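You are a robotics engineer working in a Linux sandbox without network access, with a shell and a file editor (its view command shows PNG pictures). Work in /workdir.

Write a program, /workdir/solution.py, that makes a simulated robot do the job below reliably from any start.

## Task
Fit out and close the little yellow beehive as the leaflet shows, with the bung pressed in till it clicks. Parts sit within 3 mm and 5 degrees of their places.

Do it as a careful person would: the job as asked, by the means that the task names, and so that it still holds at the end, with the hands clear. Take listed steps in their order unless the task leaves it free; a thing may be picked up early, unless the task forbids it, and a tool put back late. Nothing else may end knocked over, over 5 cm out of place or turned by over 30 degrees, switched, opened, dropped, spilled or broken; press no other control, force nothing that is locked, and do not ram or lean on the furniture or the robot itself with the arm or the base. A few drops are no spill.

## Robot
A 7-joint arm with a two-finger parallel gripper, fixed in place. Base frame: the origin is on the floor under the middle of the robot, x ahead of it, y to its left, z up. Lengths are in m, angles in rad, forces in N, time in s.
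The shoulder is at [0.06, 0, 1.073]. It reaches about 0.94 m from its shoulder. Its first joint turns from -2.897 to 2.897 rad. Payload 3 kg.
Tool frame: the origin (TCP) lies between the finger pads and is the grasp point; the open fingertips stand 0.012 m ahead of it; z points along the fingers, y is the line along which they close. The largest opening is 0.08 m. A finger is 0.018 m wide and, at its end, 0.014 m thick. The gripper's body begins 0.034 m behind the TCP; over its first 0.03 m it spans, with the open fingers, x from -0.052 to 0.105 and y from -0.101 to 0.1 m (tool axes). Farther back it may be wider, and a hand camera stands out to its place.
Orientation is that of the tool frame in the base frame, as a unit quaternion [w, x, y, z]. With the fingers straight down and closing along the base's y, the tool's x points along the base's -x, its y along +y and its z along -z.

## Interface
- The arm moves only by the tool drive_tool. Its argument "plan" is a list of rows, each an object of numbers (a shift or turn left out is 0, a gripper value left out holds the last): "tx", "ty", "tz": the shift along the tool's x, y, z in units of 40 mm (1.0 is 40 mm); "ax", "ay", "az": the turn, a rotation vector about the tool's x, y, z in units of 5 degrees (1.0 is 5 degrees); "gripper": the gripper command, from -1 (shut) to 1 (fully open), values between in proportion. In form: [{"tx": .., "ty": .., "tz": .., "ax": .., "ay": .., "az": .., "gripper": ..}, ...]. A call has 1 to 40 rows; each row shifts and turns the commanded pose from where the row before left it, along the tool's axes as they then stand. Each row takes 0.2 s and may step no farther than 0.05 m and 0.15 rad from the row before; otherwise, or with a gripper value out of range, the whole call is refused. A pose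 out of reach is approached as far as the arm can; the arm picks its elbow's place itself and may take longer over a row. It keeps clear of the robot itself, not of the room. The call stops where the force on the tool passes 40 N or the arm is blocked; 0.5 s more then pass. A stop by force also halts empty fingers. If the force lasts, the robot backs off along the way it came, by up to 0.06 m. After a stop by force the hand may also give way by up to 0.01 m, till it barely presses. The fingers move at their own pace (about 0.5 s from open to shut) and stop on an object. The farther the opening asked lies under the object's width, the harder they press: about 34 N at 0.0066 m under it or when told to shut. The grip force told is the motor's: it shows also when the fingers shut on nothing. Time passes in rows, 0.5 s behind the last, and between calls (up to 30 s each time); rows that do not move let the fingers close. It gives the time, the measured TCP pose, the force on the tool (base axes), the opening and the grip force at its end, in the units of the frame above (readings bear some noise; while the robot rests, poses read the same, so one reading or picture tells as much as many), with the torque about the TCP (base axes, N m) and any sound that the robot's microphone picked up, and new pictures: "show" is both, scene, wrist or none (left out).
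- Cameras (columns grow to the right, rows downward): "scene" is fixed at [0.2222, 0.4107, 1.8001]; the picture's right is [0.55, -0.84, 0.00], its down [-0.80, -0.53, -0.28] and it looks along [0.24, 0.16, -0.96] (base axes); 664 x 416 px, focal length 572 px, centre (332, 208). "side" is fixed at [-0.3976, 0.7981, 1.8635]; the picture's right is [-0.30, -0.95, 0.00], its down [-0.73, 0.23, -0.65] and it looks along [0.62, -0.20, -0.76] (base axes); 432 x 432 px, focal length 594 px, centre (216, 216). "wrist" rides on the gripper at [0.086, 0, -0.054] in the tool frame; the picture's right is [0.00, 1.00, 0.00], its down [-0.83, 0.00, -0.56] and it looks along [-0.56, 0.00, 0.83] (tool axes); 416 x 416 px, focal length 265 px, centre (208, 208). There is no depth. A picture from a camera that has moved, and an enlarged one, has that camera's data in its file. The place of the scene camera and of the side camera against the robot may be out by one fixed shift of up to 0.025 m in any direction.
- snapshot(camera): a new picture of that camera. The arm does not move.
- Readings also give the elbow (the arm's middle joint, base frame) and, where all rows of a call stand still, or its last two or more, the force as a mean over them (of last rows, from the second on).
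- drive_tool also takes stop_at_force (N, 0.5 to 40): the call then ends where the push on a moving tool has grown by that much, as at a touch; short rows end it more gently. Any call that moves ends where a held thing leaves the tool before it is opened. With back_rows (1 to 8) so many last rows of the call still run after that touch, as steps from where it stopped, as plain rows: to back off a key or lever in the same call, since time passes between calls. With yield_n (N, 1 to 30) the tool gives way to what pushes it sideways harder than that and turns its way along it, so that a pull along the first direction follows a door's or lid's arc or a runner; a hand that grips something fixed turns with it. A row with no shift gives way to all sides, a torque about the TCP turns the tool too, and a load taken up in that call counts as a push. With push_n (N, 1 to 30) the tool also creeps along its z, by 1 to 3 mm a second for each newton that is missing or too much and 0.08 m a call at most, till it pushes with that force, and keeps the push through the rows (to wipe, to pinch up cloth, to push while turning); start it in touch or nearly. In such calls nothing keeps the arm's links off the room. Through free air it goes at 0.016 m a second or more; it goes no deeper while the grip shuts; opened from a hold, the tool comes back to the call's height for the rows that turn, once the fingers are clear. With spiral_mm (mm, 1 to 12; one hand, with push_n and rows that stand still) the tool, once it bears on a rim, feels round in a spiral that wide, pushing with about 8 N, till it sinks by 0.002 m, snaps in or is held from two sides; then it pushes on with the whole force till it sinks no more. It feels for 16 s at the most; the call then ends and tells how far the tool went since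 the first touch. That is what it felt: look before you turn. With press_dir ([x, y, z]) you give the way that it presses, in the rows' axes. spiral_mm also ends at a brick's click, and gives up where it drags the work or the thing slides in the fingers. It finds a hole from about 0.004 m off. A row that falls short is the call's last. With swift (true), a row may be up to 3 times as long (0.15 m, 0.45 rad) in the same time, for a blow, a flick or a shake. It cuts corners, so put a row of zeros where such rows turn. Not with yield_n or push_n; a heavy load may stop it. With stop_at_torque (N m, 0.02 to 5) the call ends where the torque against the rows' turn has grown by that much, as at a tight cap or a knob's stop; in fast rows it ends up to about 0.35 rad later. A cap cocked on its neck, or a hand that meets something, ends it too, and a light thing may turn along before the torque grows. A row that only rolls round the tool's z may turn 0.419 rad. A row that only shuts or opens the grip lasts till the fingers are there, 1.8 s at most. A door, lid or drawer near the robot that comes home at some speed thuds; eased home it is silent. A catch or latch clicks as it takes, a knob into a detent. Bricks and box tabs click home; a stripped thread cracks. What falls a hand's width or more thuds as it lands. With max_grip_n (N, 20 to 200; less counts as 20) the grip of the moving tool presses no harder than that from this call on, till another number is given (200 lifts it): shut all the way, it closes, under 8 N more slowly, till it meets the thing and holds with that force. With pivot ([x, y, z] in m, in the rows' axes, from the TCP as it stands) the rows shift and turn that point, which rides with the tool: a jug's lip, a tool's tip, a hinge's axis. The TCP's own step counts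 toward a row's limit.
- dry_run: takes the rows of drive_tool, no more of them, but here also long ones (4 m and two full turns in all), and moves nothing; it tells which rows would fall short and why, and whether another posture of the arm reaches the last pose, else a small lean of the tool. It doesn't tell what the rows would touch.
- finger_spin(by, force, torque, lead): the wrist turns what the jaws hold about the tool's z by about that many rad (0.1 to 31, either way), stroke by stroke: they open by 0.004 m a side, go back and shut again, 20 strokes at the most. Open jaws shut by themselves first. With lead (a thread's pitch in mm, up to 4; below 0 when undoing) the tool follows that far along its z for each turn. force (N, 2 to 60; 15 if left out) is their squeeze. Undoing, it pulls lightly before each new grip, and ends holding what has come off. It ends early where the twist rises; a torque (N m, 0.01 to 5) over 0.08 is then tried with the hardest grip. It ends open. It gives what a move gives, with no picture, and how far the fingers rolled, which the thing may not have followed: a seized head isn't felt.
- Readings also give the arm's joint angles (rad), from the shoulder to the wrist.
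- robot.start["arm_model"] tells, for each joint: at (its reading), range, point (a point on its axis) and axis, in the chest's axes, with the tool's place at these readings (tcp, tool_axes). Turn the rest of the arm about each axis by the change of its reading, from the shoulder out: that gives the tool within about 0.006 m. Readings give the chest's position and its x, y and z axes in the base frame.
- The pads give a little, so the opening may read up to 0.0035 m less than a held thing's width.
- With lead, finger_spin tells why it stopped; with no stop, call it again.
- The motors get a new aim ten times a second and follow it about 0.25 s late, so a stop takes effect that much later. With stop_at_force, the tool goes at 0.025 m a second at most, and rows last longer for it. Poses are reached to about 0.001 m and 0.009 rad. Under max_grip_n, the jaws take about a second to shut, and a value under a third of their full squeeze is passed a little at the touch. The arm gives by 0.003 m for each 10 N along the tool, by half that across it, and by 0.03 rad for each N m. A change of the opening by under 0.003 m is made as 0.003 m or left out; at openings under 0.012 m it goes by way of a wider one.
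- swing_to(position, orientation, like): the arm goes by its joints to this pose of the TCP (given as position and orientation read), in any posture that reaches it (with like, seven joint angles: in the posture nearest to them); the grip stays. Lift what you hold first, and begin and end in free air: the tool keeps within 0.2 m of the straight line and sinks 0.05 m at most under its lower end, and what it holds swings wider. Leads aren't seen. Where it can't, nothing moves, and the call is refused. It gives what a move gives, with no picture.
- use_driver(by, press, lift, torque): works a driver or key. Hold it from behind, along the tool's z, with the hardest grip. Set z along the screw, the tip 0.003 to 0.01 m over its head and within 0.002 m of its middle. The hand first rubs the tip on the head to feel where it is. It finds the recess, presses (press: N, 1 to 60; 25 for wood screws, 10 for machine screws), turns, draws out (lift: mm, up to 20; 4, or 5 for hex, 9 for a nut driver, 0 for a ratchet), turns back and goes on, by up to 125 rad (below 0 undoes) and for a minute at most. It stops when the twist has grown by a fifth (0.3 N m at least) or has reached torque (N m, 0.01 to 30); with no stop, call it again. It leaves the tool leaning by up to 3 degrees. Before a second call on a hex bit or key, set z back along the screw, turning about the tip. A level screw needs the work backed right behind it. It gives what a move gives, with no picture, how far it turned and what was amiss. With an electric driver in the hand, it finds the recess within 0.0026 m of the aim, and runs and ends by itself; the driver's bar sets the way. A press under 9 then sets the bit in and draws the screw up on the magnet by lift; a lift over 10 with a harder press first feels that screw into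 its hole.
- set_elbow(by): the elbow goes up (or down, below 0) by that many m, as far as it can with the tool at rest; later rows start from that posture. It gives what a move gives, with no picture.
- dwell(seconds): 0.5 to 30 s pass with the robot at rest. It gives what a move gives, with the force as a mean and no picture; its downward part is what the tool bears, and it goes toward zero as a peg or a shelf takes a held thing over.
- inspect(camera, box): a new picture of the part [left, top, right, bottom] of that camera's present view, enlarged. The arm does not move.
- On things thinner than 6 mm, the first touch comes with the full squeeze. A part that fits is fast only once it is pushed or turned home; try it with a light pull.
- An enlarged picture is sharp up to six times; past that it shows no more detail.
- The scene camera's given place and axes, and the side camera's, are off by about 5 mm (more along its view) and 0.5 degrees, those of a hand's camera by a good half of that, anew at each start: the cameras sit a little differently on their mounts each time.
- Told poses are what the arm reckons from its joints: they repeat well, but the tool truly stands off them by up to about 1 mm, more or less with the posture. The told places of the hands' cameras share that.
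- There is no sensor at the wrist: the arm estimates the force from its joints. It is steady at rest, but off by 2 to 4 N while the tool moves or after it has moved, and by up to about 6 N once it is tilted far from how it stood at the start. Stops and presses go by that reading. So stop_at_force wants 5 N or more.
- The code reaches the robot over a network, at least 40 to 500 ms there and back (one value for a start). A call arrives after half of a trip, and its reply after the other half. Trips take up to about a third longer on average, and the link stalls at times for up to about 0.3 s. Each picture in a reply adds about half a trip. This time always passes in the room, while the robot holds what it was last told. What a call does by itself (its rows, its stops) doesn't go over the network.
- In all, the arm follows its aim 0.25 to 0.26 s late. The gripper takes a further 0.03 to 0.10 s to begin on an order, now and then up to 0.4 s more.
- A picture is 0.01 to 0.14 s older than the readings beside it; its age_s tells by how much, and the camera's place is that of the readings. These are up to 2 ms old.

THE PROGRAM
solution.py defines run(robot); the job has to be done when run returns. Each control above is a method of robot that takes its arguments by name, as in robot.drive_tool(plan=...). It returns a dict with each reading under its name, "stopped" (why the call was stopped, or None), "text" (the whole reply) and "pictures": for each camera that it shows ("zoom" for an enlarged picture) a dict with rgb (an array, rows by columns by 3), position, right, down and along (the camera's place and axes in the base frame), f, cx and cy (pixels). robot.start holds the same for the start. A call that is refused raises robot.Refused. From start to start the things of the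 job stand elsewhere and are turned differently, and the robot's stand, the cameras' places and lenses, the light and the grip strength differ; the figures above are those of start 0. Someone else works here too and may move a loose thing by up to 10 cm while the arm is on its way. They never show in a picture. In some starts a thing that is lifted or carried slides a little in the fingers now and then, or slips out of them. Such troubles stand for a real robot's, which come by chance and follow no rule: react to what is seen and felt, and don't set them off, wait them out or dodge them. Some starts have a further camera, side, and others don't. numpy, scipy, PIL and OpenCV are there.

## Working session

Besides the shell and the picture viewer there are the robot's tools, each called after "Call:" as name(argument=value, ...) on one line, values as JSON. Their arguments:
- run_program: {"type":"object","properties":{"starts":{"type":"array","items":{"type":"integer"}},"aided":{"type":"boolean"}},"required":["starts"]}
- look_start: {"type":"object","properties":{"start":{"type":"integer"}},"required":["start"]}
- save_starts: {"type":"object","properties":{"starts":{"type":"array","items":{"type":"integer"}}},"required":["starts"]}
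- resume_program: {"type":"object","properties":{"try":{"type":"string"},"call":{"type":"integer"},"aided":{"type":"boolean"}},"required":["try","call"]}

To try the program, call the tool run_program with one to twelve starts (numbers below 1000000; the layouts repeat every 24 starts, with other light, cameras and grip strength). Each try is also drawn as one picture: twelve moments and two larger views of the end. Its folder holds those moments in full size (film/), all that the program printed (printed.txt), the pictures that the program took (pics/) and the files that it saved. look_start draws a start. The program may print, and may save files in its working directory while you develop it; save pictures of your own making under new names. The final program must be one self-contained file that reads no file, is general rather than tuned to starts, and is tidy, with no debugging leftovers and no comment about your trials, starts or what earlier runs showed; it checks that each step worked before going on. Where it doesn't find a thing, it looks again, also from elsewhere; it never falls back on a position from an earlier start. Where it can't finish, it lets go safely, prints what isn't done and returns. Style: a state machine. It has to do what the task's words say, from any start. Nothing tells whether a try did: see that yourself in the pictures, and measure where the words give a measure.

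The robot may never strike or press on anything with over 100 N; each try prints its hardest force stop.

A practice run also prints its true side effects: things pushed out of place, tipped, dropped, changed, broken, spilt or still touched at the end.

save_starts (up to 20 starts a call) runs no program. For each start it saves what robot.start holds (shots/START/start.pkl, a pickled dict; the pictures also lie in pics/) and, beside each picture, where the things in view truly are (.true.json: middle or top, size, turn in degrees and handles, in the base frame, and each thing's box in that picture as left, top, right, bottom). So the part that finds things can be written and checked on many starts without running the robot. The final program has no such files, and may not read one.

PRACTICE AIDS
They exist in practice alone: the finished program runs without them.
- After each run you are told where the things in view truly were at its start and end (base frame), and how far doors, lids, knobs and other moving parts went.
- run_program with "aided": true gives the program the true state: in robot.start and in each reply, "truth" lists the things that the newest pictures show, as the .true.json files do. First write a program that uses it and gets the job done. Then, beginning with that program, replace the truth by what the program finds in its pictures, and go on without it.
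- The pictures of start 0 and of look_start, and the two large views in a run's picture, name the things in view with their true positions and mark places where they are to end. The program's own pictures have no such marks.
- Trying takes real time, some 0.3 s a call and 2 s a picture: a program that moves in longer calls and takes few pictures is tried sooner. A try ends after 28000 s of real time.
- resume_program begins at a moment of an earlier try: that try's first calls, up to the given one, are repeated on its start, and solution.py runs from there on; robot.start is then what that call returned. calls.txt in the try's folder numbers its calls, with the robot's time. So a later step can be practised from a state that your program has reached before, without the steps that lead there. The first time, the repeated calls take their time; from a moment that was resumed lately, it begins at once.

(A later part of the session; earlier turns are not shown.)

```bash
cd /workdir; cat src/50_bench* src/60_steps*
```

```text
# ----------------------------------------------------------------------------
# The bench: where the things are, and which poses of the arm keep clear of them
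# ----------------------------------------------------------------------------

HEADROOM = 0.15     # the empty fingers travel at least this high over the table
LIFT = 0.11         # the hand has to be able to rise this far from where it takes or leaves a part


@dataclass(eq=False)
class Thing:
    name: str
    shape: Shape
    holder: "Thing" = None      # what it stands on or hangs in
    place: np.ndarray = None    # its pose there; None if that isn't known, or if the hand has it

    @property
    def pose(self):
        ground = self.holder.pose if self.holder else np.eye(4)
        return None if ground is None or self.place is None else ground @ self.place

    @pose.setter
    def pose(self, T):
        self.place = inverse(self.holder.pose) @ T if self.holder else T

    @property
    def root(self):
        """The thing on the table that carries it, or itself."""
        return self.holder.root if self.holder and self.holder.holder else self


class Bench:
    def __init__(self, arm):
        self.arm = arm
        self.table = table = Thing("table", TABLE)  # its origin is where the hive first stood
        self.extent = None                          # the corners of the table's part that the kit took up
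        self.hive = Thing("hive body", HIVE, table)
        self.leaflet = Thing("leaflet", LEAFLET, table)
        self.rack = Thing("frame holder", rack_shape(RACK_X), table)
        self.stand = Thing("excluder holder", FULL_STAND, table)
        self.excluder = Thing("queen excluder", EXCLUDER, self.stand, shift(z=5 * MM))
        self.frames = [Thing(f"comb frame {k}", FRAME, self.rack, shift(x * MM, 0, 15 * MM))
                       for k, x in enumerate(RACK_X, 1)]
        self.feeder = Thing("feeder", FEEDER, table)
        self.block = Thing("entrance block", BLOCK, table)
        self.board = Thing("crown board", BOARD, table)
        self.bung = Thing("bung", BUNG, table)
        self.roof = Thing("roof", ROOF, table)
        self.loose = [self.rack, self.roof, self.board, self.stand, self.feeder, self.block, self.bung]
        self.things = [self.hive, self.leaflet, self.excluder, *self.frames, *self.loose]

    @property
    def floor(self):
        return self.table.pose[2, 3]

    def around(self, thing=None, exact=False, apart=False):
        """(pose, boxes) of all other known things; with `apart`, of none that the thing carries."""
        apart = apart or thing in (self.rack, self.stand)   # these holders' shapes have what they hold
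        return [(other.pose, other.shape.boxes if exact and other is self.hive else other.shape.hull)
                for other in self.things
                if other.pose is not None and other is not thing and not (apart and other.root is thing)]

    def topmost(self, thing):
        """What tells best, seen from above, where this thing is."""
        return self.board if thing is self.hive and self.board.holder is thing else thing

    def lodge(self, part, holder, place):
        """Note that a part has come to rest somewhere or, with no place, has left."""
        part.holder, part.place = holder, place
        self.rack.shape = rack_shape([x for frame, x in zip(self.frames, RACK_X) if frame.holder is self.rack])
        self.stand.shape = FULL_STAND if self.excluder.holder is self.stand else EMPTY_STAND

    # Finding

    def find(self, thing, views, middle, radius, hidden_by=()):
        """Look for an upright thing within `radius` of `middle`; what it rests on is taken to have moved with it."""
        shape, was, root = thing.shape, thing.pose, thing.root
        others = [*self.around(root, apart=True), *hidden_by]
        spans = spans_for(shape, (18, 18, 0, 0, 0, 45) if shape is FEEDER else (10, 10, 0, 0, 0, 10))
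        best, best_pose = (0.35 if shape is FEEDER else 0.56), None
        for view in views:
            for guess, score in spot(shape, view, self.floor if root is thing else was[2, 3], middle, radius, others, 3):
                if score > best:
                    guess = guess if was is None else nearest_turn([guess, guess @ turn(z=np.pi)], was)
                    T, backing = track(shape, guess, [view], spans, others=others)
                    if score * backing > best and clearance(T, shape.hull, others) > -6 * MM:
                        best, best_pose = score * backing, T
        dbg('find', thing.name, best_pose is not None, best)
        if best_pose is not None:
            root.pose = best_pose if was is None else nearest_turn(shape.alike(best_pose), was) @ inverse(was) @ root.pose
        return best_pose is not None

    def follow(self, thing, view, ranges=(10, 10, 0, 0, 0, 5), spread=ON_TABLE, axes=None, hidden_by=(), step=2 * MM):
        """Measure a thing's pose near where it was last seen; False if it isn't there."""
        others = [*self.around(thing, exact=True), *hidden_by]
        T, backing = track(thing.shape, thing.pose, [view], spans_for(thing.shape, ranges, step), spread, axes, others)
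        dbg('follow', thing.name, backing, np.round(offset(T, thing.pose) / MM_DEG, 1), 'seen', Outline(thing.shape, T, view, others).share_seen)
        if backing > 0.55:
            thing.pose = T
        return backing > 0.55

    def review(self, view, point):
        """Note any of the things round a point that the view shows in another place; True if there is one."""
        moved = False
        for root in [self.hive, *self.loose]:
            thing = self.topmost(root)
            was = thing.pose
            if was is None or root.holder is not self.table or lean_of(was) > 5 * DEG:
                continue
            if np.linalg.norm((was[:3, 3] - point)[:2]) < 0.3:
                others = self.around(root, apart=True)
                T = fit(thing.shape, was, [view], ON_TABLE, 4 * MM, others=others)
                if support(thing.shape, T, [view], others) < 0.45 and self.find(thing, [view], was[:3, 3], 0.13):
                    moved |= strayed(thing.shape, was, thing.pose) > 5 * MM
                    dbg('REVIEW', thing.name, strayed(thing.shape, was, thing.pose))
        return moved

    # Keeping clear

    def solids(self, thing=None):
        return self.around(thing) + [(self.table.pose, TABLE.hull)]

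    def arm_room(self, tool):
        """The distance from the middle of the wrist and forearm to the leaflet."""
        if self.leaflet.pose is None:
            return np.inf
        wrist, elbow, _ = self.arm.reach.posture(tool)
        return distance(np.linspace(wrist, elbow, 9), self.leaflet.pose, LEAFLET.hull).min()

    def strain(self, tool, opening, solids, lift=0.0):
        """What speaks against a pose of the hand: 0 if nothing does, infinite if it can't be taken."""
        stretch, spin = np.min([self.arm.reach.spare(raised(tool, z)) for z in {0, lift}], axis=0)
        cost = shortfall(stretch, 0, 0.035) + shortfall(spin, 0.1, 0.5) + shortfall(-tool[2, 2], -0.1, 0.65)
        if np.isfinite(cost):
            cost += shortfall(self.arm_room(tool), 0.055, 0.11)
        if np.isfinite(cost):
            cost += shortfall(clearance(tool, HAND, solids), 1.5 * MM, 12 * MM)
        if np.isfinite(cost):
            cost += shortfall(clearance(tool, fingers(opening), solids), 0.2 * MM, 3 * MM)
        return cost

    def travel(self, *stops, load=None):
        """Go up, across by way of the stops and down to the last of them.

        `load` is (pose in the tool's frame, boxes) of a held part, which goes slowly and no higher than it has to.
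        """
        arm, solids = self.arm, self.solids()
        bodies = [(np.eye(4), np.vstack([HAND, fingers(arm.width)]))] + ([load] if load else [])
        margin, step = (14 * MM, 9 * MM) if load else (20 * MM, 25 * MM)
        level = min(arm.aim[2, 3], stops[-1][2, 3]) if load else self.floor + HEADROOM + FINGER_TIP
        way = [raised(arm.aim, level - arm.aim[2, 3])]
        for stop in stops:
            way += arm.reach.crossing(way[-1], raised(stop, level - stop[2, 3]), step)

        def least_rise(tool):
            near = [solid for solid in solids if distance(tool[None, :3, 3], *solid)[0] < 0.35]
            for rise in np.arange(0, 0.3, 6 * MM):
                there = arm.reach.drawn_in(raised(tool, rise), 0)
                if self.arm_room(there) > 0.07 and all(clearance(there @ T, boxes, near) > margin for T, boxes in bodies):
                    return rise
            return rise

        rises = ndimage.maximum_filter1d([least_rise(tool) for tool in way], 3)
        rises[[0, -1]] = np.maximum(rises[[0, -1]], [arm.aim[2, 3] - level, stops[-1][2, 3] - level])
        rises = np.minimum(np.maximum.accumulate(rises), np.maximum.accumulate(rises[::-1])[::-1])
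        rows = np.arange(len(way))
        rises = (rises - step * np.abs(rows[:, None] - rows)).max(1)
        way = [arm.reach.drawn_in(raised(tool, rise), 0) for tool, rise in zip(way, rises)]
        dbg('travel', len(way), np.round((level + rises[[0, len(way) // 2, -1]] - self.floor) / MM))
        arm.move(way[0], step)
        arm.fly(way[1:])
        arm.lift_elbow()
        arm.move(stops[-1], step)

    def viewpoints(self, shape, T, others, far):
        """Poses of the tool from which a shape at T is seen well, the best first and each from another side."""
        arm, solids, options = self.arm, self.solids(), []
        for swing in np.arange(-180, 180, 30) * DEG:
            poses = []
            for tilt in np.array([-10, 5, 20]) * DEG:
                tool = arm.view_pose(apply(T, shape.middle), yaw_of(arm.aim) + swing, tilt, far)
                tool = arm.reach.drawn_in(raised(tool, max(self.floor + HEADROOM + 0.02 - tool[2, 3], 0)))
                arm.lens.camera = arm.camera_at(tool)
                outline = Outline(shape, T, arm.lens, [*others, (tool, fingers(WIDE_OPEN))])
                spin = abs(arm.reach.posture(tool)[2] - arm.reach.posture(arm.aim)[2])
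                poses.append((0.1 * (spin + self.strain(tool, WIDE_OPEN, solids))
                              - outline.share_seen - 2 * outline.telling(), tool))
            options.append(min(poses, key=lambda option: option[0]))
        chosen = []
        for cost, tool in sorted(options, key=lambda option: option[0]):
            if np.isfinite(cost) and all(abs(wrap(yaw_of(tool) - yaw_of(other))) > 80 * DEG for other in chosen):
                chosen.append(tool)
        return chosen


def lowest(T, boxes):
    middles, halves = apply(T, boxes.mean(1)), (boxes[:, 1] - boxes[:, 0]) / 2
    return (middles[:, 2] - halves @ np.abs(T[2, :3])).min()


def clearance(T, boxes, solids):
    return min((gap(T, boxes, *solid) for solid in solids), default=np.inf)


def shortfall(value, least, ample):
    """A cost that grows from 0 at an ample value to 3 at the least one, and is infinite below that."""
    return 3 * max((ample - value) / (ample - least), 0) ** 2 if value >= least else np.inf


# ----------------------------------------------------------------------------
# The leaflet's steps, and how each part is held for its step
# ----------------------------------------------------------------------------

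@dataclass
class Grip:
    tool: np.ndarray    # the tool's pose in the part's frame
    entry: np.ndarray   # the same before the fingers close: in closing they may draw a light part over and turn it
    width: float
    wide: float         # the opening with which they come down
    depth: float        # how far the fingertips reach below the part's top
    cost: float

    @property
    def loose(self):
        return max(self.width + 3.5 * MM, 13 * MM)


def grips(spots, heading, width, depths, tilt, asides=(0,), skews=(0,)):
    """Ways to pinch a part from above, in mm and degrees; the first spot and depth and that tilt are best.

    spots: places on its top. heading: the camera's side. depths: how far down the fingertips reach.
    asides, skews: how far off centre and how far turned the fingers may come down.
    """
    options = []
    for (i, place), (j, depth), lean in itertools.product(enumerate(spots), enumerate(depths), range(-24, 51, 4)):
        T = hand_pose(np.array(place) * MM, heading * DEG, lean * DEG) @ shift(z=-FINGER_TIP / 2)
        T = raised(T, (place[2] - depth) * MM - lowest(T, fingers(0)[:1]))
        for aside, skew in itertools.product(asides, skews):
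            entry = nudged(T, shift(*np.array(place) * MM), [0, 0, 0, 0, 0, skew * DEG]) @ shift(y=aside * MM)
            wide = ((width + 26 * np.sin(abs(skew) * DEG)) / np.cos(skew * DEG) + 2 * abs(aside) + 12) * MM
            cost = 0.15 * i + 0.6 * j + ((lean - tilt) / 25) ** 2 + abs(aside) / 8 + abs(skew) / 20
            if wide < WIDE_OPEN + 5 * MM:
                options.append(Grip(T, entry, width * MM, min(wide, WIDE_OPEN), depth * MM, cost))
    return sorted(options, key=lambda grip: grip.cost)


@dataclass(eq=False)
class Step:
    """Putting a part on a seat. Places and heights are in mm from the seat."""
    part: Thing
    base: Thing                     # what it goes on or in
    seat: np.ndarray                # its pose there
    grips: list
    halts: tuple = ((0, 0, 20),)    # places from which to look on the way in
    mouth: float = 10               # the height from which it goes straight down
    slack: float = 8                # held up higher than this, it has missed its seat
    tight: bool = False             # there is no room for a finger beside the seated part
    any_grips: list = None          # the grips that serve just to move it about on the table

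    @property
    def goal(self):
        return self.base.pose @ self.seat


def leaflet_steps(bench):
    """The steps in the leaflet's order."""
    def at(*place):
        return shift(*np.array(place) * MM)

    def frame_step(frame, x):
        tight = x in (min(NOTCH_X), max(NOTCH_X))
        options = grips([(0, 0, 84)], 90, 16, *(((12, 6), 0) if tight else ((17, 12, 6), 12)))
        return Step(frame, hive, at(x, 0, 15), options, [(0, 0, 100), (0, 0, 20)], 11, 5, tight)

    hive, board = bench.hive, bench.board
    block_grips = grips([(0, -y, 22) for y in (2, 4, 6, 8, 10)], 90, 50, (13, 9), 24, (0, -11, 11))
    across_block = grips([(-x, 0, 22) for x in (0, 8, 16)], 0, 24, (15,), 0, (0, -12, 12, -24, 24), (0, -20, 20, -40, 40))
    bar_spots = [(x, y, 20) for y in (0, -20, -40) for x in (49, -49)]
    return [
        Step(bench.excluder, hive, at(SLOT_X, 0, 10), grips([(0, 0, 88)], 90, 4, (20, 12), 12), [(6, 0, 104)], 94),
        Step(bench.feeder, hive, at(73, 0, 10), grips([(0, 0, 88)], 0, 12, (19, 12), 8), [(0, 0, 104)], 94),
        *map(frame_step, bench.frames, NOTCH_X),
        Step(bench.block, hive, at(*CRADLE, 10), block_grips, [(0, 0, 105)], 8, 2.2, any_grips=across_block + block_grips),
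        Step(board, hive, at(0, 0, 100), grips(bar_spots, 90, 14, (13,), 4, (0, -12, 12)), [(0, 0, 20)], 4),
        Step(bench.bung, board, at(0, 0, 0), grips([(0, 0, 17.5)], 0, 37, (9.5,), 0, (0, -9, 9, -18, 18)),
             [(0, 0, 36), (0, 0, 18)], 8, 3.5),
        Step(bench.roof, board, at(0, 0, -10), grips([(0, 0, 57)], 0, 20, (19,), 8, (0, -12, 12)), [(0, 0, 45)], 19, 5),
    ]


@dataclass
class Plan:
    step: Step
    grip: Grip
    pick: np.ndarray    # the turns that give the part, where it is and on its seat, the way round that the grip means
    place: np.ndarray
    drop: float         # how far over its seat the fingers have to let it go
    cost: float


def best_turn(bench, part, T, tool, opening, near):
    """The least strain of the hand at `tool` on a part at T, and the part's like turn that gives it."""
    solids = bench.solids(part)
    options = [(bench.strain(T @ spin @ tool, opening, solids, LIFT)
                + 0.2 * abs(wrap(yaw_of(T @ spin @ tool) - near)), spin) for spin in part.shape.alike(np.eye(4))]
    return min(options, key=lambda option: option[0])


def picks(bench, part, T, options):
    """(cost, grip, turn) for each of the grips with which the part can be taken at T."""
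    for grip in options:
        cost, spin = best_turn(bench, part, T, grip.entry, grip.wide, bench.arm.reach.bearing(T[:3, 3]))
        cost += grip.cost + shortfall(gap(grip.entry, HAND, np.eye(4), part.shape.hull), 2 * MM, 8 * MM)
        if np.isfinite(cost) and not np.allclose(grip.entry, grip.tool):
            drawn = T @ spin @ grip.entry @ inverse(grip.tool)
            cost += shortfall(clearance(drawn, part.shape.hull, bench.around(part)), 3 * MM, 10 * MM)
        if np.isfinite(cost):
            yield cost, grip, spin


def make_plan(bench, step, ways):
    """The best of the ways to take the part (see picks) that also serves to seat it, or None."""
    best = None
    for cost, grip, spin in ways:
        if best and grip.cost >= best.cost:
            break
        if not best or cost < best.cost:
            drop = grip.depth + 2 * MM if step.tight else 0.0
            heading = yaw_of(step.part.pose @ spin @ grip.tool)
            strain, place = best_turn(bench, step.part, raised(step.goal, drop), grip.tool, grip.loose, heading)
            if cost + strain < (best.cost if best else np.inf):
                best = Plan(step, grip, spin, place, drop, cost + strain)
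    return best


def free_places(bench, part):
    """Poses on the table among the kit where the part could stand, those with the most room first."""
    low, high = bench.extent
    places = [shift(x, y) for x in np.arange(low[0], high[0], 0.04) for y in np.arange(low[1], high[1], 0.03)]
    places = [bench.table.pose @ T for T in places
              if np.all((part.shape.corners(T) >= low) & (part.shape.corners(T) <= high), axis=0)[:2].all()]
    room = np.array([clearance(T, part.shape.hull, bench.around(part)) for T in places])
    way = np.array([np.linalg.norm((T - bench.hive.pose)[:3, 3]) for T in places])
    return [places[k] for k in np.argsort(0.1 * way - np.minimum(room, 0.07)) if room[k] > 15 * MM]


def plan_step(bench, step):
    """A plan for the step, or else one that first moves the part to where it can be taken as the step needs."""
    part = step.part
    best = make_plan(bench, step, picks(bench, part, part.pose, step.grips))
    if (best and best.cost < 6) or part.shape in (FRAME, EXCLUDER):
        return best
    options = sorted(step.any_grips or step.grips, key=lambda grip: grip.cost)
    ways = list(picks(bench, part, part.pose, options))
    least = best.cost - 2 if best else np.inf
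    for T in free_places(bench, part)[:25] if ways else ():
        move = make_plan(bench, Step(part, bench.table, inverse(bench.table.pose) @ T, options), ways)
        after = move and move.cost < least and make_plan(bench, step, picks(bench, part, T, step.grips))
        if after and max(move.cost, after.cost) < least:
            best, least = move, max(move.cost, after.cost)
            if after.cost < max(move.cost, 1.5):
                break
    return best
```

```bash
cd /workdir; cat src/70_machine*; cat dev/hook.py
```

```text
# ----------------------------------------------------------------------------
# The state machine
# ----------------------------------------------------------------------------

class State(Enum):
    """Each state's value names the method that runs it and returns the next state."""
    FIND_HIVE = "find_hive"
    CALIBRATE = "calibrate"
    SURVEY = "survey"
    GLANCE = "glance"
    CHOOSE = "choose"
    LOCATE = "locate"
    GRASP = "grasp"
    CARRY = "carry"
    INSERT = "insert"
    PRESS = "press"
    RELEASE = "release"
    CHECK = "check"
    SEARCH = "search"
    RECOVER = "recover"
    BACK_OFF = "back_off"
    PUT_BACK = "put_back"
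    GIVE_UP = "give_up"
    FINISH = "finish"
    END = None


TABLE_HEIGHTS = np.arange(0.6, 0.91, 0.05)
OVERVIEWS = [(0, 0), (0.28, 0), (-0.29, 0), (0.36, 0.14), (0.36, -0.14), (-0.36, 0.14), (-0.36, -0.14), (0, -0.16)]
IN_HOLDER = MM_DEG * [0.7, 0.7, 0.3, 0.2, 1, 0.4]
ON_SEAT = MM_DEG * [1.5, 1.5, 0.3, 0.3, 0.5, 1.5]
OFF_SEAT = MM_DEG * [2, 2, 2, 2, 2, 2]
BENEATH = MM_DEG * [5, 5, 1.5, 0.15, 0.15, 3]
TOLERANCE = MM_DEG * [2.2, 2.2, 2.4, 3, 3, 3.5]
NUDGES = [(0, 0), (0, 0), (0.9, 0), (-0.9, 0), (0, 0.9), (0, -0.9)]     # mm, for one try after another
MOST_VISITS = 14    # to one state during one of the leaflet's steps


class Job:
    def __init__(self, robot):
        self.robot = robot
        self.arm = Arm(robot)
        self.bench = Bench(self.arm)
        self.steps = leaflet_steps(self.bench)
        self.todo = list(self.steps)
        self.plan = None
        self.glances = []           # (tool pose, view) from before the part was taken
        self.origin = None          # the holder and the place from which it was taken
        self.held = None            # its pose in the tool's frame
        self.last_seen = None       # its pose when it left the fingers
        self.misses = 0             # how often it has failed to go home since it was taken
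        self.visits = Counter()     # how often each state has run for the present step

    def run(self):
        state = State.FIND_HIVE
        while state is not State.END:
            self.visits[state] += 1
            if self.visits[state] > MOST_VISITS:
                state = State.END if state is State.GIVE_UP else State.GIVE_UP
                continue
            dbg('==', state.name, self.todo[0].part.name if self.todo else '')
            try:
                state = getattr(self, state.value)()
            except Slipped:
                dbg('SLIPPED', np.round(offset(self.arm.tool @ self.held, self.bench.hive.pose)[:3] / MM))
                self.last_seen, self.held = self.arm.tool @ self.held, None
                state = State.RECOVER
            except (Blocked, self.robot.Refused):
                dbg('BLOCKED')
                state = State.BACK_OFF

    # Getting to know the bench

    def find_hive(self):
        arm, bench = self.arm, self.bench
        rough, backing = spot_hive(arm.scene(), TABLE_HEIGHTS, arm.reach.shoulder, 0.95)
        dbg('scene hive', backing)
        if backing > 0.4:
            top = apply(rough, (0, 0, HIVE.high[2]))
            arm.rise(rough[2, 3] + 0.36 - arm.aim[2, 3])
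            arm.cross(arm.view_pose(top, arm.reach.bearing(top) + np.pi, 0, 0.31))
            T, backing = spot_hive(arm.look(), rough[2, 3] + np.arange(-0.04, 0.041, 0.02), top, 0.12)
            dbg('wrist hive', backing)
            if backing > 0.8:
                bench.table.pose, bench.hive.place = T, np.eye(4)
                return State.CALIBRATE
        return State.GIVE_UP

    def calibrate(self):
        """See the hive from four sides: that gives the table's height and the hand camera's true seat."""
        arm, bench = self.arm, self.bench
        T, sightings = bench.hive.pose, []
        top = apply(T, (0, 0, HIVE.high[2]))
        for swing, tilt in np.array([(80, 0), (180, -10), (270, 10), (0, 35)]) * DEG:
            arm.cross(arm.view_pose(top, arm.reach.bearing(top) + swing, tilt, 0.29))
            view = arm.look(HIVE.corners(T, 12 * MM))
            seen, backing = track(HIVE, T, [view], spans_for(HIVE, (16, 16, 9, 0, 0, 1)), ANYWHERE)
            dbg('calib', backing)
            if backing < 0.7:
                return State.FIND_HIVE
            sightings.append((view, fit(HIVE, seen, [view], ANYWHERE, 1.5 * MM)))
        T, arm.mount = calibrate(sightings)
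        dbg('mount', np.round(offset(arm.mount, np.eye(4)) / MM_DEG, 2), 'hive', T[:3, 3], yaw_of(T) / DEG)
        bench.table.pose = upright(T[:3, 3], yaw_of(T))
        return State.SURVEY

    def overview(self, point):
        """A wide view of the table round a point, from above all that stands there."""
        arm = self.arm
        bearing = arm.reach.bearing(point)
        tool = arm.view_pose(apply(upright(point, bearing), (0.04, 0, 0)), bearing, 22 * DEG, 0.46)
        arm.rise(tool[2, 3] - arm.aim[2, 3])
        arm.cross(tool)
        return arm.look()

    def survey(self):
        bench, views = self.bench, []
        for count, (x, y) in enumerate(OVERVIEWS, 1):
            views.append(self.overview(apply(bench.table.pose, (x, y, 0))))
            if count < 3:
                continue
            if bench.leaflet.pose is None:
                T = spot_leaflet(views, bench.table.pose)
                bench.leaflet.place = None if T is None else inverse(bench.table.pose) @ T
            for thing in bench.loose:
                if thing.pose is None:
                    bench.find(thing, views if count == 3 else views[-1:], bench.table.pose[:3, 3], 0.6)
            if all(thing.pose is not None for thing in bench.things):
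                break
        corners = np.vstack([thing.shape.corners(inverse(bench.table.pose) @ thing.pose)
                             for thing in [bench.hive, *bench.loose] if thing.pose is not None])
        bench.extent = corners.min(0) + 15 * MM, corners.max(0) - 15 * MM
        for thing in bench.things: dbg('  at', thing.name, None if thing.pose is None else (np.round(thing.pose[:3, 3], 4), round(yaw_of(thing.pose) / DEG, 1)))
        return State.GLANCE

    def glance(self):
        """Look over both ends of the next part's way, for what has moved and for comparing should it get lost."""
        arm, bench, part = self.arm, self.bench, self.todo[0].part
        if part.pose is None:
            return State.SEARCH
        way = (part.pose - bench.hive.pose)[:3, 3] * [1, 1, 0]
        way = way if np.linalg.norm(way) > 0.2 else 0.2 * unit(way + 0.01 * bench.hive.pose[:3, 0])
        arm.open(WIDE_OPEN)
        self.glances = []
        for point in bench.hive.pose[:3, 3] + np.outer((0, 1), way):
            view = self.overview(point)
            bench.review(view, point)
            self.glances.append((arm.aim, view))
        dbg('STATE', [(t.name, t.holder and t.holder.name, None if t.pose is None else np.round(t.pose[:3], 5).tolist()) for t in [bench.table, *bench.things]])
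        return State.CHOOSE

    # Taking a part

    def choose(self):
        step = self.todo[0]
        self.plan = plan_step(self.bench, step)
        if self.plan: dbg('plan', self.plan.cost, np.round(self.plan.grip.tool[:3, 3] / MM, 1), 'tilt', round(np.arcsin(self.plan.grip.tool[2, 0]) / DEG), 'entry', np.round(offset(self.plan.grip.entry, self.plan.grip.tool) / MM_DEG), 'staging' * (self.plan.step is not step))
        return State.LOCATE if self.plan else State.GIVE_UP

    def entry(self):
        """The tool's pose for closing on the part."""
        return self.plan.step.part.pose @ self.plan.pick @ self.plan.grip.entry

    def sight_part(self):
        """Look at the part, and first at its holder if it has one; False if it isn't where it was."""
        bench, part = self.bench, self.plan.step.part
        whole = part.holder if part.holder in (bench.rack, bench.stand) else part
        view = self.arm.look(whole.shape.corners(whole.pose, 12 * MM))
        if whole is part:
            return bench.follow(part, view, (10, 10, 0, 0, 0, 10))
        return (bench.follow(whole, view)
                and bench.follow(part, view, (2, 0, 0, 0, 4, 0), IN_HOLDER, part.pose @ shift(z=8 * MM), step=MM))

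    def locate(self):
        arm, bench, part = self.arm, self.bench, self.plan.step.part
        was, entry = part.pose, self.entry()
        bench.travel(arm.reach.drawn_in(raised(entry, max(0.08, bench.floor + 0.17 - entry[2, 3]))))
        if bench.review(arm.look(), was[:3, 3]):
            return State.GLANCE
        arm.open(self.plan.grip.wide)
        if not self.sight_part():
            return State.SEARCH
        return State.GRASP if strayed(part.shape, was, part.pose) < 7 * MM else State.CHOOSE

    def grasp(self):
        arm, bench, grip, part = self.arm, self.bench, self.plan.grip, self.plan.step.part
        over = grip.depth + 12 * MM
        if not arm.feel(backed(self.entry(), over), 5 * MM, 10) or not self.sight_part():
            return State.SEARCH
        arm.move(backed(self.entry(), over))
        arm.settle(self.entry())
        dbg('at grasp', np.round(offset(arm.tool, self.entry()) / MM_DEG, 2), arm.force)
        if arm.tool[2, 3] > self.entry()[2, 3] + 2 * MM:
            return State.LOCATE
        arm.shut()
        dbg('shut', arm.width / MM, np.round(offset(arm.tool, self.entry()) / MM_DEG, 2), arm.force)
        if not grip.width - 4.5 * MM < arm.width < grip.width + 2.5 * MM or arm.width < 2 * MM:
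            arm.open(grip.wide)
            return State.LOCATE
        self.held, arm.load, self.misses = inverse(grip.tool), arm.width, 0
        self.origin = part.holder, part.place
        bench.lodge(part, None, None)
        arm.rise(20 * MM, 5 * MM)
        return State.CARRY

    # Seating it

    def over_seat(self, place):
        """The tool's pose that has the held part at this place (mm) from its seat."""
        return self.plan.step.goal @ self.plan.place @ shift(*np.array(place) * MM) @ inverse(self.held)

    def from_seat(self):
        """Where (mm) the held part is, seen from its seat."""
        return offset(self.arm.tool @ self.held, self.plan.step.goal)[:3] / MM

    def height(self):
        return self.from_seat()[2]

    def carry(self):
        """Take the part to its first halt; a frame goes along the middle of the frame holder and of the hive."""
        arm, bench, step = self.arm, self.bench, self.plan.step
        there, stops = self.over_seat(step.halts[0]), []
        if np.linalg.norm(self.from_seat()[:2]) < 8 and self.height() < step.halts[0][2]:
            return State.INSERT
        if step.part.shape is FRAME and {self.origin[0], step.base} == {bench.rack, bench.hive}:
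            for holder, tool, other in ((self.origin[0], arm.aim, there), (step.base, there, arm.aim)):
                here, far = (offset(T, holder.pose)[0] for T in (tool, other))
                stops.append(shift(*holder.pose[:3, 0] * (np.sign(far) * holder.shape.high[0] - here)) @ tool)
        bench.travel(*stops, there, load=(self.held, step.part.shape.hull))
        return State.INSERT

    def sight_held(self):
        """Measure how the part sits in the fingers; gives the wide one of the views taken for that."""
        arm, shape = self.arm, self.plan.step.part.shape
        corners = shape.corners(self.held, 5 * MM)
        near_end = apply(arm.tool, corners[corners[:, 0] > corners[:, 0].max() - 0.06])
        views = [arm.look()] + ([arm.look(near_end)] if shape.radius < 0.1 else [])
        T, backing = track_held(shape, arm.tool @ self.held, views, arm.tool, self.bench.around(exact=True))
        dbg('HELD1' if strayed(shape, T, arm.tool @ self.held) > 2 * MM else 'held', backing, np.round(offset(inverse(arm.tool) @ T @ self.plan.grip.tool, np.eye(4)) / MM_DEG, 1))
        if backing > 0.5:
            self.held = inverse(arm.tool) @ T
        return views[0]

    def sight_base(self, base, view):
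        """Measure where a seat's base stands, if the view shows enough of it; False if it isn't there."""
        bench = self.bench
        hidden_by = [] if self.held is None else [(self.arm.tool @ self.held, self.plan.step.part.shape.hull)]
        if base is bench.table:
            return True
        seen = Outline(base.shape, base.pose, view, [*bench.around(base), *hidden_by]).share_seen
        if seen < 0.13 or bench.follow(base, view, (8, 8, 0, 0, 0, 3), BENEATH, hidden_by=hidden_by):
            return True
        return seen < 0.4

    def line_up(self, halt):
        """Bring the part to this place before its seat, looking at both; False if that fails."""
        for _ in range(3):
            before = self.over_seat(halt)
            if not self.arm.feel(before, 4 * MM) or not self.sight_base(self.plan.step.base, self.sight_held()):
                return False
            if np.abs(offset(self.over_seat(halt), before) / MM_DEG).max() < 2.5:
                break
        return True

    def lower(self, nudge):
        """Feel the part down onto its seat, or as far as the fingers can go; False if it hasn't got there."""
        arm, plan, step = self.arm, self.plan, self.plan.step
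        sag = (arm.tool @ inverse(plan.grip.tool) - arm.tool @ self.held)[2, 3]
        last = (plan.drop - sag) / MM if plan.drop else -12
        if not arm.settle(self.over_seat((*nudge, max(step.mouth, last)))):
            return False
        dbg('mouth', np.round(offset(arm.tool @ self.held, step.goal @ plan.place) / MM_DEG, 1))
        free = last >= step.mouth or arm.feel(raised(arm.aim, (last - self.height()) * MM))
        dbg('down', free, np.round(offset(arm.tool @ self.held, step.goal @ plan.place) / MM_DEG, 1), arm.force)
        if plan.drop:
            return self.height() < last + 3
        if not free and self.height() > step.slack:
            self.sight_held()
        return not free and self.height() < step.slack

    def insert(self):
        arm, step = self.arm, self.plan.step
        arm.heard = ""
        halts = [halt for halt in step.halts if halt[2] < self.height() + 10] or step.halts[-1:]
        nudge = NUDGES[(self.visits[State.INSERT] - 1) % len(NUDGES)]
        if all(self.line_up(halt) for halt in halts) and self.lower(nudge):
            return State.PRESS if step.part.shape is BUNG and step.base is self.bench.board else State.RELEASE
        dbg('INSERT FAILED', self.height())
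        return self.retry()

    def retry(self):
        """Draw the part back from its seat for another try."""
        height = self.height()
        self.arm.rise((min(halt[2] for halt in self.plan.step.halts) - height) * MM if height < 20 else 10 * MM, 5 * MM)
        self.misses += 1
        return State.INSERT if self.misses < 5 else State.PUT_BACK

    def press(self):
        arm = self.arm
        for force in (26, 37):
            if "snap" not in arm.heard:
                arm.feel(raised(arm.aim, -(self.height() + 14) * MM), MM, force)
                arm.note(self.robot.dwell(seconds=0.5))
                dbg('pressed', self.height(), arm.force, arm.heard)
        return State.RELEASE if "snap" in arm.heard else self.retry()

    def release(self):
        arm, step = self.arm, self.plan.step
        if not self.plan.drop:
            arm.move(raised(pose(arm.aim[:3, :3], arm.tool[:3, 3]), 0.4 * MM))
        arm.open(self.plan.grip.loose)
        self.last_seen, self.held = arm.tool @ self.held, None
        self.bench.lodge(step.part, step.base, step.seat)
        arm.rise(LIFT, 0.012)
        return State.CHECK if step is self.todo[0] else State.GLANCE

    def sight_seated(self, step):
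        """The pose of a part on or just over its seat, or None if it isn't seen there."""
        arm, bench, part = self.arm, self.bench, step.part
        for tool in bench.viewpoints(part.shape, step.goal, bench.around(part, True), 0.17 + part.shape.radius)[:3]:
            bench.travel(tool)
            view = arm.look(np.vstack([part.shape.corners(step.goal, 20 * MM), step.base.shape.corners(step.base.pose)]))
            self.sight_base(step.base, view)
            others = bench.around(part, True, apart=True)
            T, backing = track(part.shape, step.goal, [view], spans_for(part.shape, (3, 3, 0, 0, 0, 2), MM), ON_SEAT,
                               others=others)
            P, rival = track(part.shape, raised(step.goal, 5 * MM), [view], spans_for(part.shape, (6, 4, 4, 5, 0, 2)),
                             OFF_SEAT, others=others)
            dbg('CHECK', part.name, backing, np.round(offset(T, step.goal) / MM_DEG, 1), 'rival', rival, np.round(offset(P, step.goal) / MM_DEG, 1), 'telling', Outline(part.shape, T, view, others).telling())
            if max(backing, rival - 0.12) > 0.62:
                return T if backing > rival - 0.12 else P
        return None

    def check(self):
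        step = self.todo[0]
        T = self.sight_seated(step)
        if T is None:
            return State.RECOVER
        step.part.pose = T
        miss = offset(nearest_turn(step.part.shape.alike(T), step.goal), step.goal)[:5 if step.part.shape is BUNG else 6]
        if np.any(np.abs(miss) > TOLERANCE[:len(miss)]):
            dbg('OFFSEAT!')
            return State.GLANCE
        self.todo.pop(0)
        self.visits.clear()
        return State.GLANCE if self.todo else State.FINISH

    # Troubles

    def search(self):
        """Look for the part round where it was last seen, then all over the bench."""
        bench, part = self.bench, self.todo[0].part
        thing = part.holder if part.holder in (bench.rack, bench.stand) else part
        points = [apply(bench.table.pose, (x, y, 0)) for x, y in OVERVIEWS]
        if thing.pose is not None:
            points.insert(0, thing.pose[:3, 3] * [1, 1, 0] + [0, 0, bench.floor])
        for point in points:
            view = self.overview(point)
            if bench.find(thing, [view], point, 0.3):
                return State.GLANCE
        return State.GIVE_UP

    def recover(self):
        arm = self.arm
        arm.open(WIDE_OPEN)
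        for tool, _ in self.glances[::-1]:
            arm.rise(tool[2, 3] - arm.aim[2, 3])
            arm.cross(tool)
            arm.look()
        part = self.todo[0].part
        t = min([t for t in TRUTH if part.name.split()[-1 if part.shape is not FRAME else 1] in t['name'] and 'holder' not in t['name'] and not any(f.pose is not None and np.linalg.norm(apply(f.pose, FRAME.middle) - t['centre']) < 0.004 for f in self.bench.frames if f is not part)], key=lambda t: np.linalg.norm(t['centre'] - self.last_seen[:3, 3]), default=None)
        dbg('FELL!', t, t and np.round(apply(inverse(self.bench.hive.pose), t['centre']) / MM))
        if t and t['centre'][2] > 0.7:
            for swing in (0, 120, 240):
                tool = arm.view_pose(np.array(t['centre']), arm.reach.bearing(np.array(t['centre'])) + swing * DEG, 5 * DEG, 0.27)
                self.bench.travel(tool)
                arm.look(t['centre'] + np.array(list(itertools.product((-0.07, 0.07), repeat=3))))
        return State.GIVE_UP

    def back_off(self):
        self.arm.drive(divided(self.arm.aim, self.arm.reach.drawn_in(raised(self.arm.aim, 0.04), 0), 8 * MM, 0.1))
        if self.bench.extent is None:
            return State.FIND_HIVE
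        return State.PUT_BACK if self.held is not None else State.GLANCE if self.todo else State.END

    def put_back(self):
        """Return the part to where it came from, so as to have the hand and its camera free."""
        plan = self.plan
        if plan.step.base is self.origin[0] and plan.step.seat is self.origin[1]:
            return State.GIVE_UP
        self.plan = replace(plan, step=replace(plan.step, base=self.origin[0], seat=self.origin[1], tight=False),
                            place=plan.pick, drop=0.0)
        self.misses = 0
        return State.CARRY

    # Ending

    def give_up(self):
        arm = self.arm
        if self.held is not None:
            arm.feel(raised(arm.aim, self.bench.floor - arm.aim[2, 3]), 4 * MM)
            arm.open(self.plan.grip.loose)
            self.held = None
        print("Not done:", ", ".join(step.part.name for step in self.todo))
        return State.FINISH

    def finish(self):
        if self.bench.table.pose is not None:
            self.arm.rise(self.bench.floor + 0.3 - self.arm.aim[2, 3])
        return State.END


def run(robot):
    Job(robot).run()


import pickle as _pickle, builtins as _b, time as _time, traceback as _tb
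np.set_printoptions(precision=4, suppress=True, linewidth=200)
_run = run
TRUTH = []
REPLAY = False
_LOG = []
def dbg(*a):
    line = '[%d] ' % (len(REC.log) - 1) + ' '.join(('%.3f' % x) if isinstance(x, float) else str(x) for x in a)
    _LOG.append(line)
    if REPLAY: _b.print(line)
def print(*a):
    dbg('PRINT', *a)
    if not REPLAY: _b.print(*a)
class _Rec:
    def __init__(s, robot):
        s._r = robot; s.start = robot.start; s.Refused = robot.Refused; s.log = [('start', {}, robot.start)]
        TRUTH[:] = robot.start.get('truth') or []
    def __getattr__(s, name):
        def call(**kw):
            r = getattr(s._r, name)(**kw); s.log.append((name, kw, r))
            if r.get('truth'): TRUTH[:] = r['truth']
            if r.get('stopped'): dbg('   STOP', r['stopped'][:150], r.get('position'), r.get('force'))
            for k in r:
                if 'sound' in k or 'hear' in k: dbg('   SOUND', k, r[k])
            return r
        return call
def run(robot):
    global REC
    REC = _Rec(robot)
    try:
        _run(REC)
        if TRUTH: REC.snapshot(camera='scene')
    except Exception:
        dbg('EXC', _tb.format_exc()); raise
    finally:
        if not REPLAY:
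            dbg('cpu', _time.process_time())
            open('log.txt', 'w').write('\n'.join(_LOG) + '\n')
            for k in range(0, len(REC.log), 150): _pickle.dump(REC.log[k:k + 150], open('rec%02d.pkl' % (k // 150), 'wb'))
```

```bash
cd /workdir; ls runs; cat dev/ed.py dev/rec.py dev/lg dev/rng dev/ev.py dev/t_plan.py dev/load.py
```

```text
002_start0
003_start0
004_start0
005_start0
007_start0
008_start0
008_start4
009_start11
009_start2
009_start25
009_start27
009_start30
009_start32
009_start34
009_start5
009_start7
009_start9
010_start4
011_start0
012_start0
013_start0
014_start0
015_start0
016_start1
016_start10
016_start11
016_start2
016_start3
016_start4
016_start6
016_start7
016_start8
016_start9
017_start3
018_start10
018_start2
018_start3
018_start4
018_start6
018_start7
019_start1
019_start27
019_start28
019_start3
019_start30
019_start31
def sub(p,*pairs):
    p='/workdir/src/'+p if '/' not in p else p
    s=open(p).read()
    for a,b in pairs:
        if isinstance(a,tuple):
            i=s.index(a[0]); j=s.index(a[1],i) if a[1] else len(s); s=s[:i]+b+s[j:]
        else:
            assert s.count(a)==1,(p,a,s.count(a)); s=s.replace(a,b)
    open(p,'w').write(s)
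from load import *
import re
class Rec:
    """Recorded run: .view(k) gives the View of call k, .tool(k) the tool pose then."""
    def __init__(s,d):
        if not d.startswith('/'): d=(glob.glob('/workdir/runs/%s'%d)+glob.glob('/workdir/runs/%s_*'%d))[0]
        s.d=d; s.log=sum((pickle.load(open(f,'rb')) for f in sorted(glob.glob(d+'/rec*.pkl'))),[]); s.txt=open(d+'/log.txt').read()
        m=re.findall(r'mount \[([^\]]*)\]',s.txt)
        s.mount=nudged(np.eye(4),np.eye(4),np.array(m[-1].split(),float)*MM_DEG) if m else np.eye(4)
    def reply(s,k):
        while 'position' not in s.log[k][2]: k-=1
        return s.log[k][2]
    def tool(s,k):
        r=s.reply(k); w,x,y,z=r['orientation']; return pose(Rotation.from_quat([x,y,z,w]).as_matrix(),r['position'])
    def view(s,k):
        p=s.log[k][2]['pictures']; name=[n for n in p][0]
        if name=='scene': return View(p[name])
        return View(p[name],s.mount,[(s.tool(k),fingers(s.reply(k)['width'])+[[-1.5*MM],[1.5*MM]]*np.array([1,0,1]))])
    def pics(s): return [k for k,c in enumerate(s.log) if c[0] in('snapshot','inspect')]
    def truth(s,k,name):
        while k>=0:
            t=[x for x in (s.log[k][2].get('truth') or []) if x['name']==name]
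            if t: return t
            k-=1
    def img(s,k):
        p=s.log[k][2]['pictures']; return np.asarray(p[[n for n in p][0]]['rgb'])
    def T(s,k,name,near=None):
        t=s.truth(k,name); 
        if near is not None: t=sorted(t,key=lambda x:np.linalg.norm(np.array(x['centre'])-near))
        return t[0]
def show(ims,cols=3,h=None): mont(ims,'/tmp/a.png',cols,h)
class _R: pass
def bench_at(d,call=10**6):
    """Bench as the log's last STATE line before that call tells it."""
    d=(glob.glob('/workdir/runs/%s'%d)+glob.glob('/workdir/runs/%s_*'%d))[0]; txt=open(d+'/log.txt').read()
    m=[x for x in re.finditer(r'\[(\d+)\] STATE (.*)',txt) if int(x[1])<=call][-1]
    r=_R(); r.start=pickle.load(open('/workdir/shots/0/start.pkl','rb'))
    if glob.glob(d+'/rec*.pkl'): r.start=pickle.load(open(sorted(glob.glob(d+'/rec*.pkl'))[0],'rb'))[0][2]
    b=Bench(Arm(r)); names={t.name:t for t in [b.table,*b.things]}; st=eval(m[2])
    mm=re.findall(r'mount \[([^\]]*)\]',txt); b.arm.mount=nudged(np.eye(4),np.eye(4),np.array(mm[-1].split(),float)*MM_DEG)
    P={n:None if T is None else pose(Rotation.from_matrix(np.array(T)[:,:3]).as_matrix(),np.array(T)[:,3]) for n,h,T in st}
    for n,h,T in st:
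        b.lodge(names[n],names.get(h),None if T is None else (inverse(P[h]) if h else np.eye(4))@P[n])
    first=eval(re.search(r'STATE (.*)',txt)[1]); c=np.vstack([names[n].shape.corners(inverse(b.table.pose)@np.vstack([T,[0,0,0,1]])) for n,h,T in first if h=='table' and n!='leaflet' and T])
    b.extent=c.min(0)+15*MM,c.max(0)-15*MM
    return b
#!/bin/bash
# lg RUN [from-pattern] : condensed log
grep -v "  at \|travel \|== LOC\|== CAR\|== REL\|== CHE\|== GRA\|== INS" $(ls -d /workdir/runs/$1 /workdir/runs/$1_* 2>/dev/null | head -1)/log.txt | sed 's/stopped in row [0-9]*: the force on the tool changed by as much as was asked[^[]*/touch /; s/  */ /g; s/-0\. /0 /g; s/ 0\. / 0 /g' | cut -c1-${W:-120} | sed -n "/${2:-.}/,\$p"
#!/bin/bash
W=${4:-105} /workdir/dev/lg $1 | awk -F'[][]' -v a=$2 -v b=$3 '$2>=a && $2<=b' | grep -v "STOP touch\|lookout\|at grasp"; echo
# ev.py RUNPREFIX... : one-line score of aided runs from the last truth, plus notable log lines
import sys,pickle,glob,re,numpy as np
SEAT={'queen excluder':[(46,0,54)],'bee feeder':[(73,0,54)],'comb frame':[(x,0,57) for x in(22,-12,-46,-80)],'entrance block':[(-30,-73,21)],'crown board':[(0,0,110)],'feed hole bung':[(0,0,109)],'hive roof':[(0,0,118.5)]}
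def score(tr):
    h=[t for t in tr if 'mating' in t['name']][0]; a=np.radians(h['yaw']); R=np.array([[np.cos(a),-np.sin(a),0],[np.sin(a),np.cos(a),0],[0,0,1]])
    o=np.array([*h['centre'][:2],h['foot_top_z'][0]])+R@[0,.018,0]; out=[]; ok=True
    for n,seats in SEAT.items():
        ts=[t for t in tr if t['name']==n]
        for s in seats:
            if not ts: out.append('?'); ok=False; continue
            t=min(ts,key=lambda t:np.linalg.norm((t['centre']-o)@R*1000-s)); d=np.linalg.norm((t['centre']-o)@R*1000-s)
            ang=max(abs((t['yaw']-h['yaw']+90)%180-90)*('bung' not in n),t['tilt'])
            out.append('%.1f'%d+('/%d'%ang if ang>1 else '')); ok&=bool(d<3 and ang<5)
    return ('OK  ' if ok else 'BAD ')+' '.join(out)
for p in sys.argv[1:]:
  for d in sorted(glob.glob('/workdir/runs/%s*'%p),key=lambda d:(d.split('_')[0],int(d.split('start')[-1].split('_')[0]))):
    try: log=sum((pickle.load(open(f,'rb')) for f in sorted(glob.glob(d+'/rec*.pkl'))),[]); txt=open(d+'/log.txt').read()
    except Exception as e: print(d,e); continue
    tr={}
    for c in log:
        new={}
        for t in c[2].get('truth') or []: new.setdefault(t['name'],[]).append(t)
        for k,v in new.items():
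            if len(v)>=len(tr.get(k,[])): tr[k]=v
    tr=sum(tr.values(),[])
    notes=[]
    for m in re.finditer(r'\[(\d+)\] +(SLIPPED|BLOCKED|EXC|PRINT|REVIEW \w+ \w*|HELD1|INSERT FAILED|BASE NOT|== SEARCH|SOUND heard (?!snap)\w+|[A-Z]{4,}!\S*)',txt): notes.append('%s@%s'%(m[2].strip().replace('== ','').replace('SOUND heard ',''),m[1]))
    print(d.split('/')[-1],len(log),score(tr) if tr else '',' '.join(notes)[:330])
from data import *
class R: pass
LEAF={0:0,2:0,4:0,5:-45,7:0,9:0,11:0,25:0,27:85,30:9,32:0,34:50}
VERBOSE[0]=False
def mk(n):
    r=R(); r.start=pickle.load(open(f'/workdir/shots/{n}/start.pkl','rb')); b=Bench(Arm(r)); T=truth(n)
    b.table.pose=T['mating hive body']
    for th,k in((b.hive,'mating hive body'),(b.rack,'frame holder'),(b.stand,'excluder holder'),(b.feeder,'bee feeder'),(b.block,'entrance block'),(b.board,'crown board'),(b.bung,'feed hole bung'),(b.roof,'hive roof')): th.pose=T[k]
    b.leaflet.pose=b.hive.pose@shift(LEAF[n]*MM,.142)@LEAFLET_LEAN
    c=np.vstack([t.shape.corners(inverse(b.table.pose)@t.pose) for t in b.loose]); b.extent=c.min(0),c.max(0)
    return b
if __name__=='__main__':
  for n in [int(a) for a in sys.argv[1:]] or sorted(RUNS):
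    b=mk(n); out=[];t=time.time()
    for i,st in enumerate(leaflet_steps(b)):
      if i<6 and len(sys.argv)>1: b.lodge(st.part,st.base,st.seat); continue
      for k in range(3):
        p=plan_step(b,st)
        if p:
            out.append('%s %d%s(%.1f)'%(st.part.name.split()[-1][:4],round(np.arcsin(p.grip.tool[2,0])/DEG),'d%d'%(p.grip.depth*1000)+('' if np.allclose(p.grip.entry,p.grip.tool) else ' a%d s%d'%(np.linalg.norm((p.grip.entry-p.grip.tool)[:3,3])*1000,round(wrap(yaw_of(p.grip.entry)-yaw_of(p.grip.tool))/DEG))),p.cost))
            if p.step is not st:
                out[-1]+=' STAGE w%d %s'%(p.grip.width*1000,np.round(p.step.seat[:2,3]/MM)); st.part.pose=p.step.goal; continue
        else: out.append(st.part.name+' NONE')
        break
      b.lodge(st.part,st.base,st.seat)
    print(n,'|'.join(out),round(time.time()-t,1),flush=True)
import glob,sys
_src='def dbg(*a):\n    if VERBOSE[0]: print(*[("%.3f"%x) if isinstance(x,float) else x for x in a])\nVERBOSE=[True]\n'+''.join(open(f).read() for f in sorted(glob.glob('/workdir/src/*.py')))
open('/tmp/sol_mod.py','w').write(_src)
sys.path.insert(0,'/tmp')
from sol_mod import *
from mont import mont
import pickle,json,time
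np.set_printoptions(precision=4,suppress=True,linewidth=200)
def draw(view,items,k=1):
    im=np.clip(view.image,0,255).astype(np.uint8).copy()
    if k!=1: im=cv2.resize(im,None,fx=k,fy=k,interpolation=cv2.INTER_CUBIC)
    for it in items:
        o=Outline(it[0],it[1],view,it[2] if len(it)>2 else ())
        if not len(o.points): continue
        m,w=o.measure(0.8*MM)
        for u,mm,ww,sc in zip(o.pixels,m,w,o.scale):
            ok=ww>0.1 and abs(mm)<max(.6*MM*sc,.9)
            y,x=int(u[1]*k),int(u[0]*k); im[y:y+(k>1)+1,x:x+(k>1)+1]=(0,255,0) if ok else (255,0,255)
    return im
```

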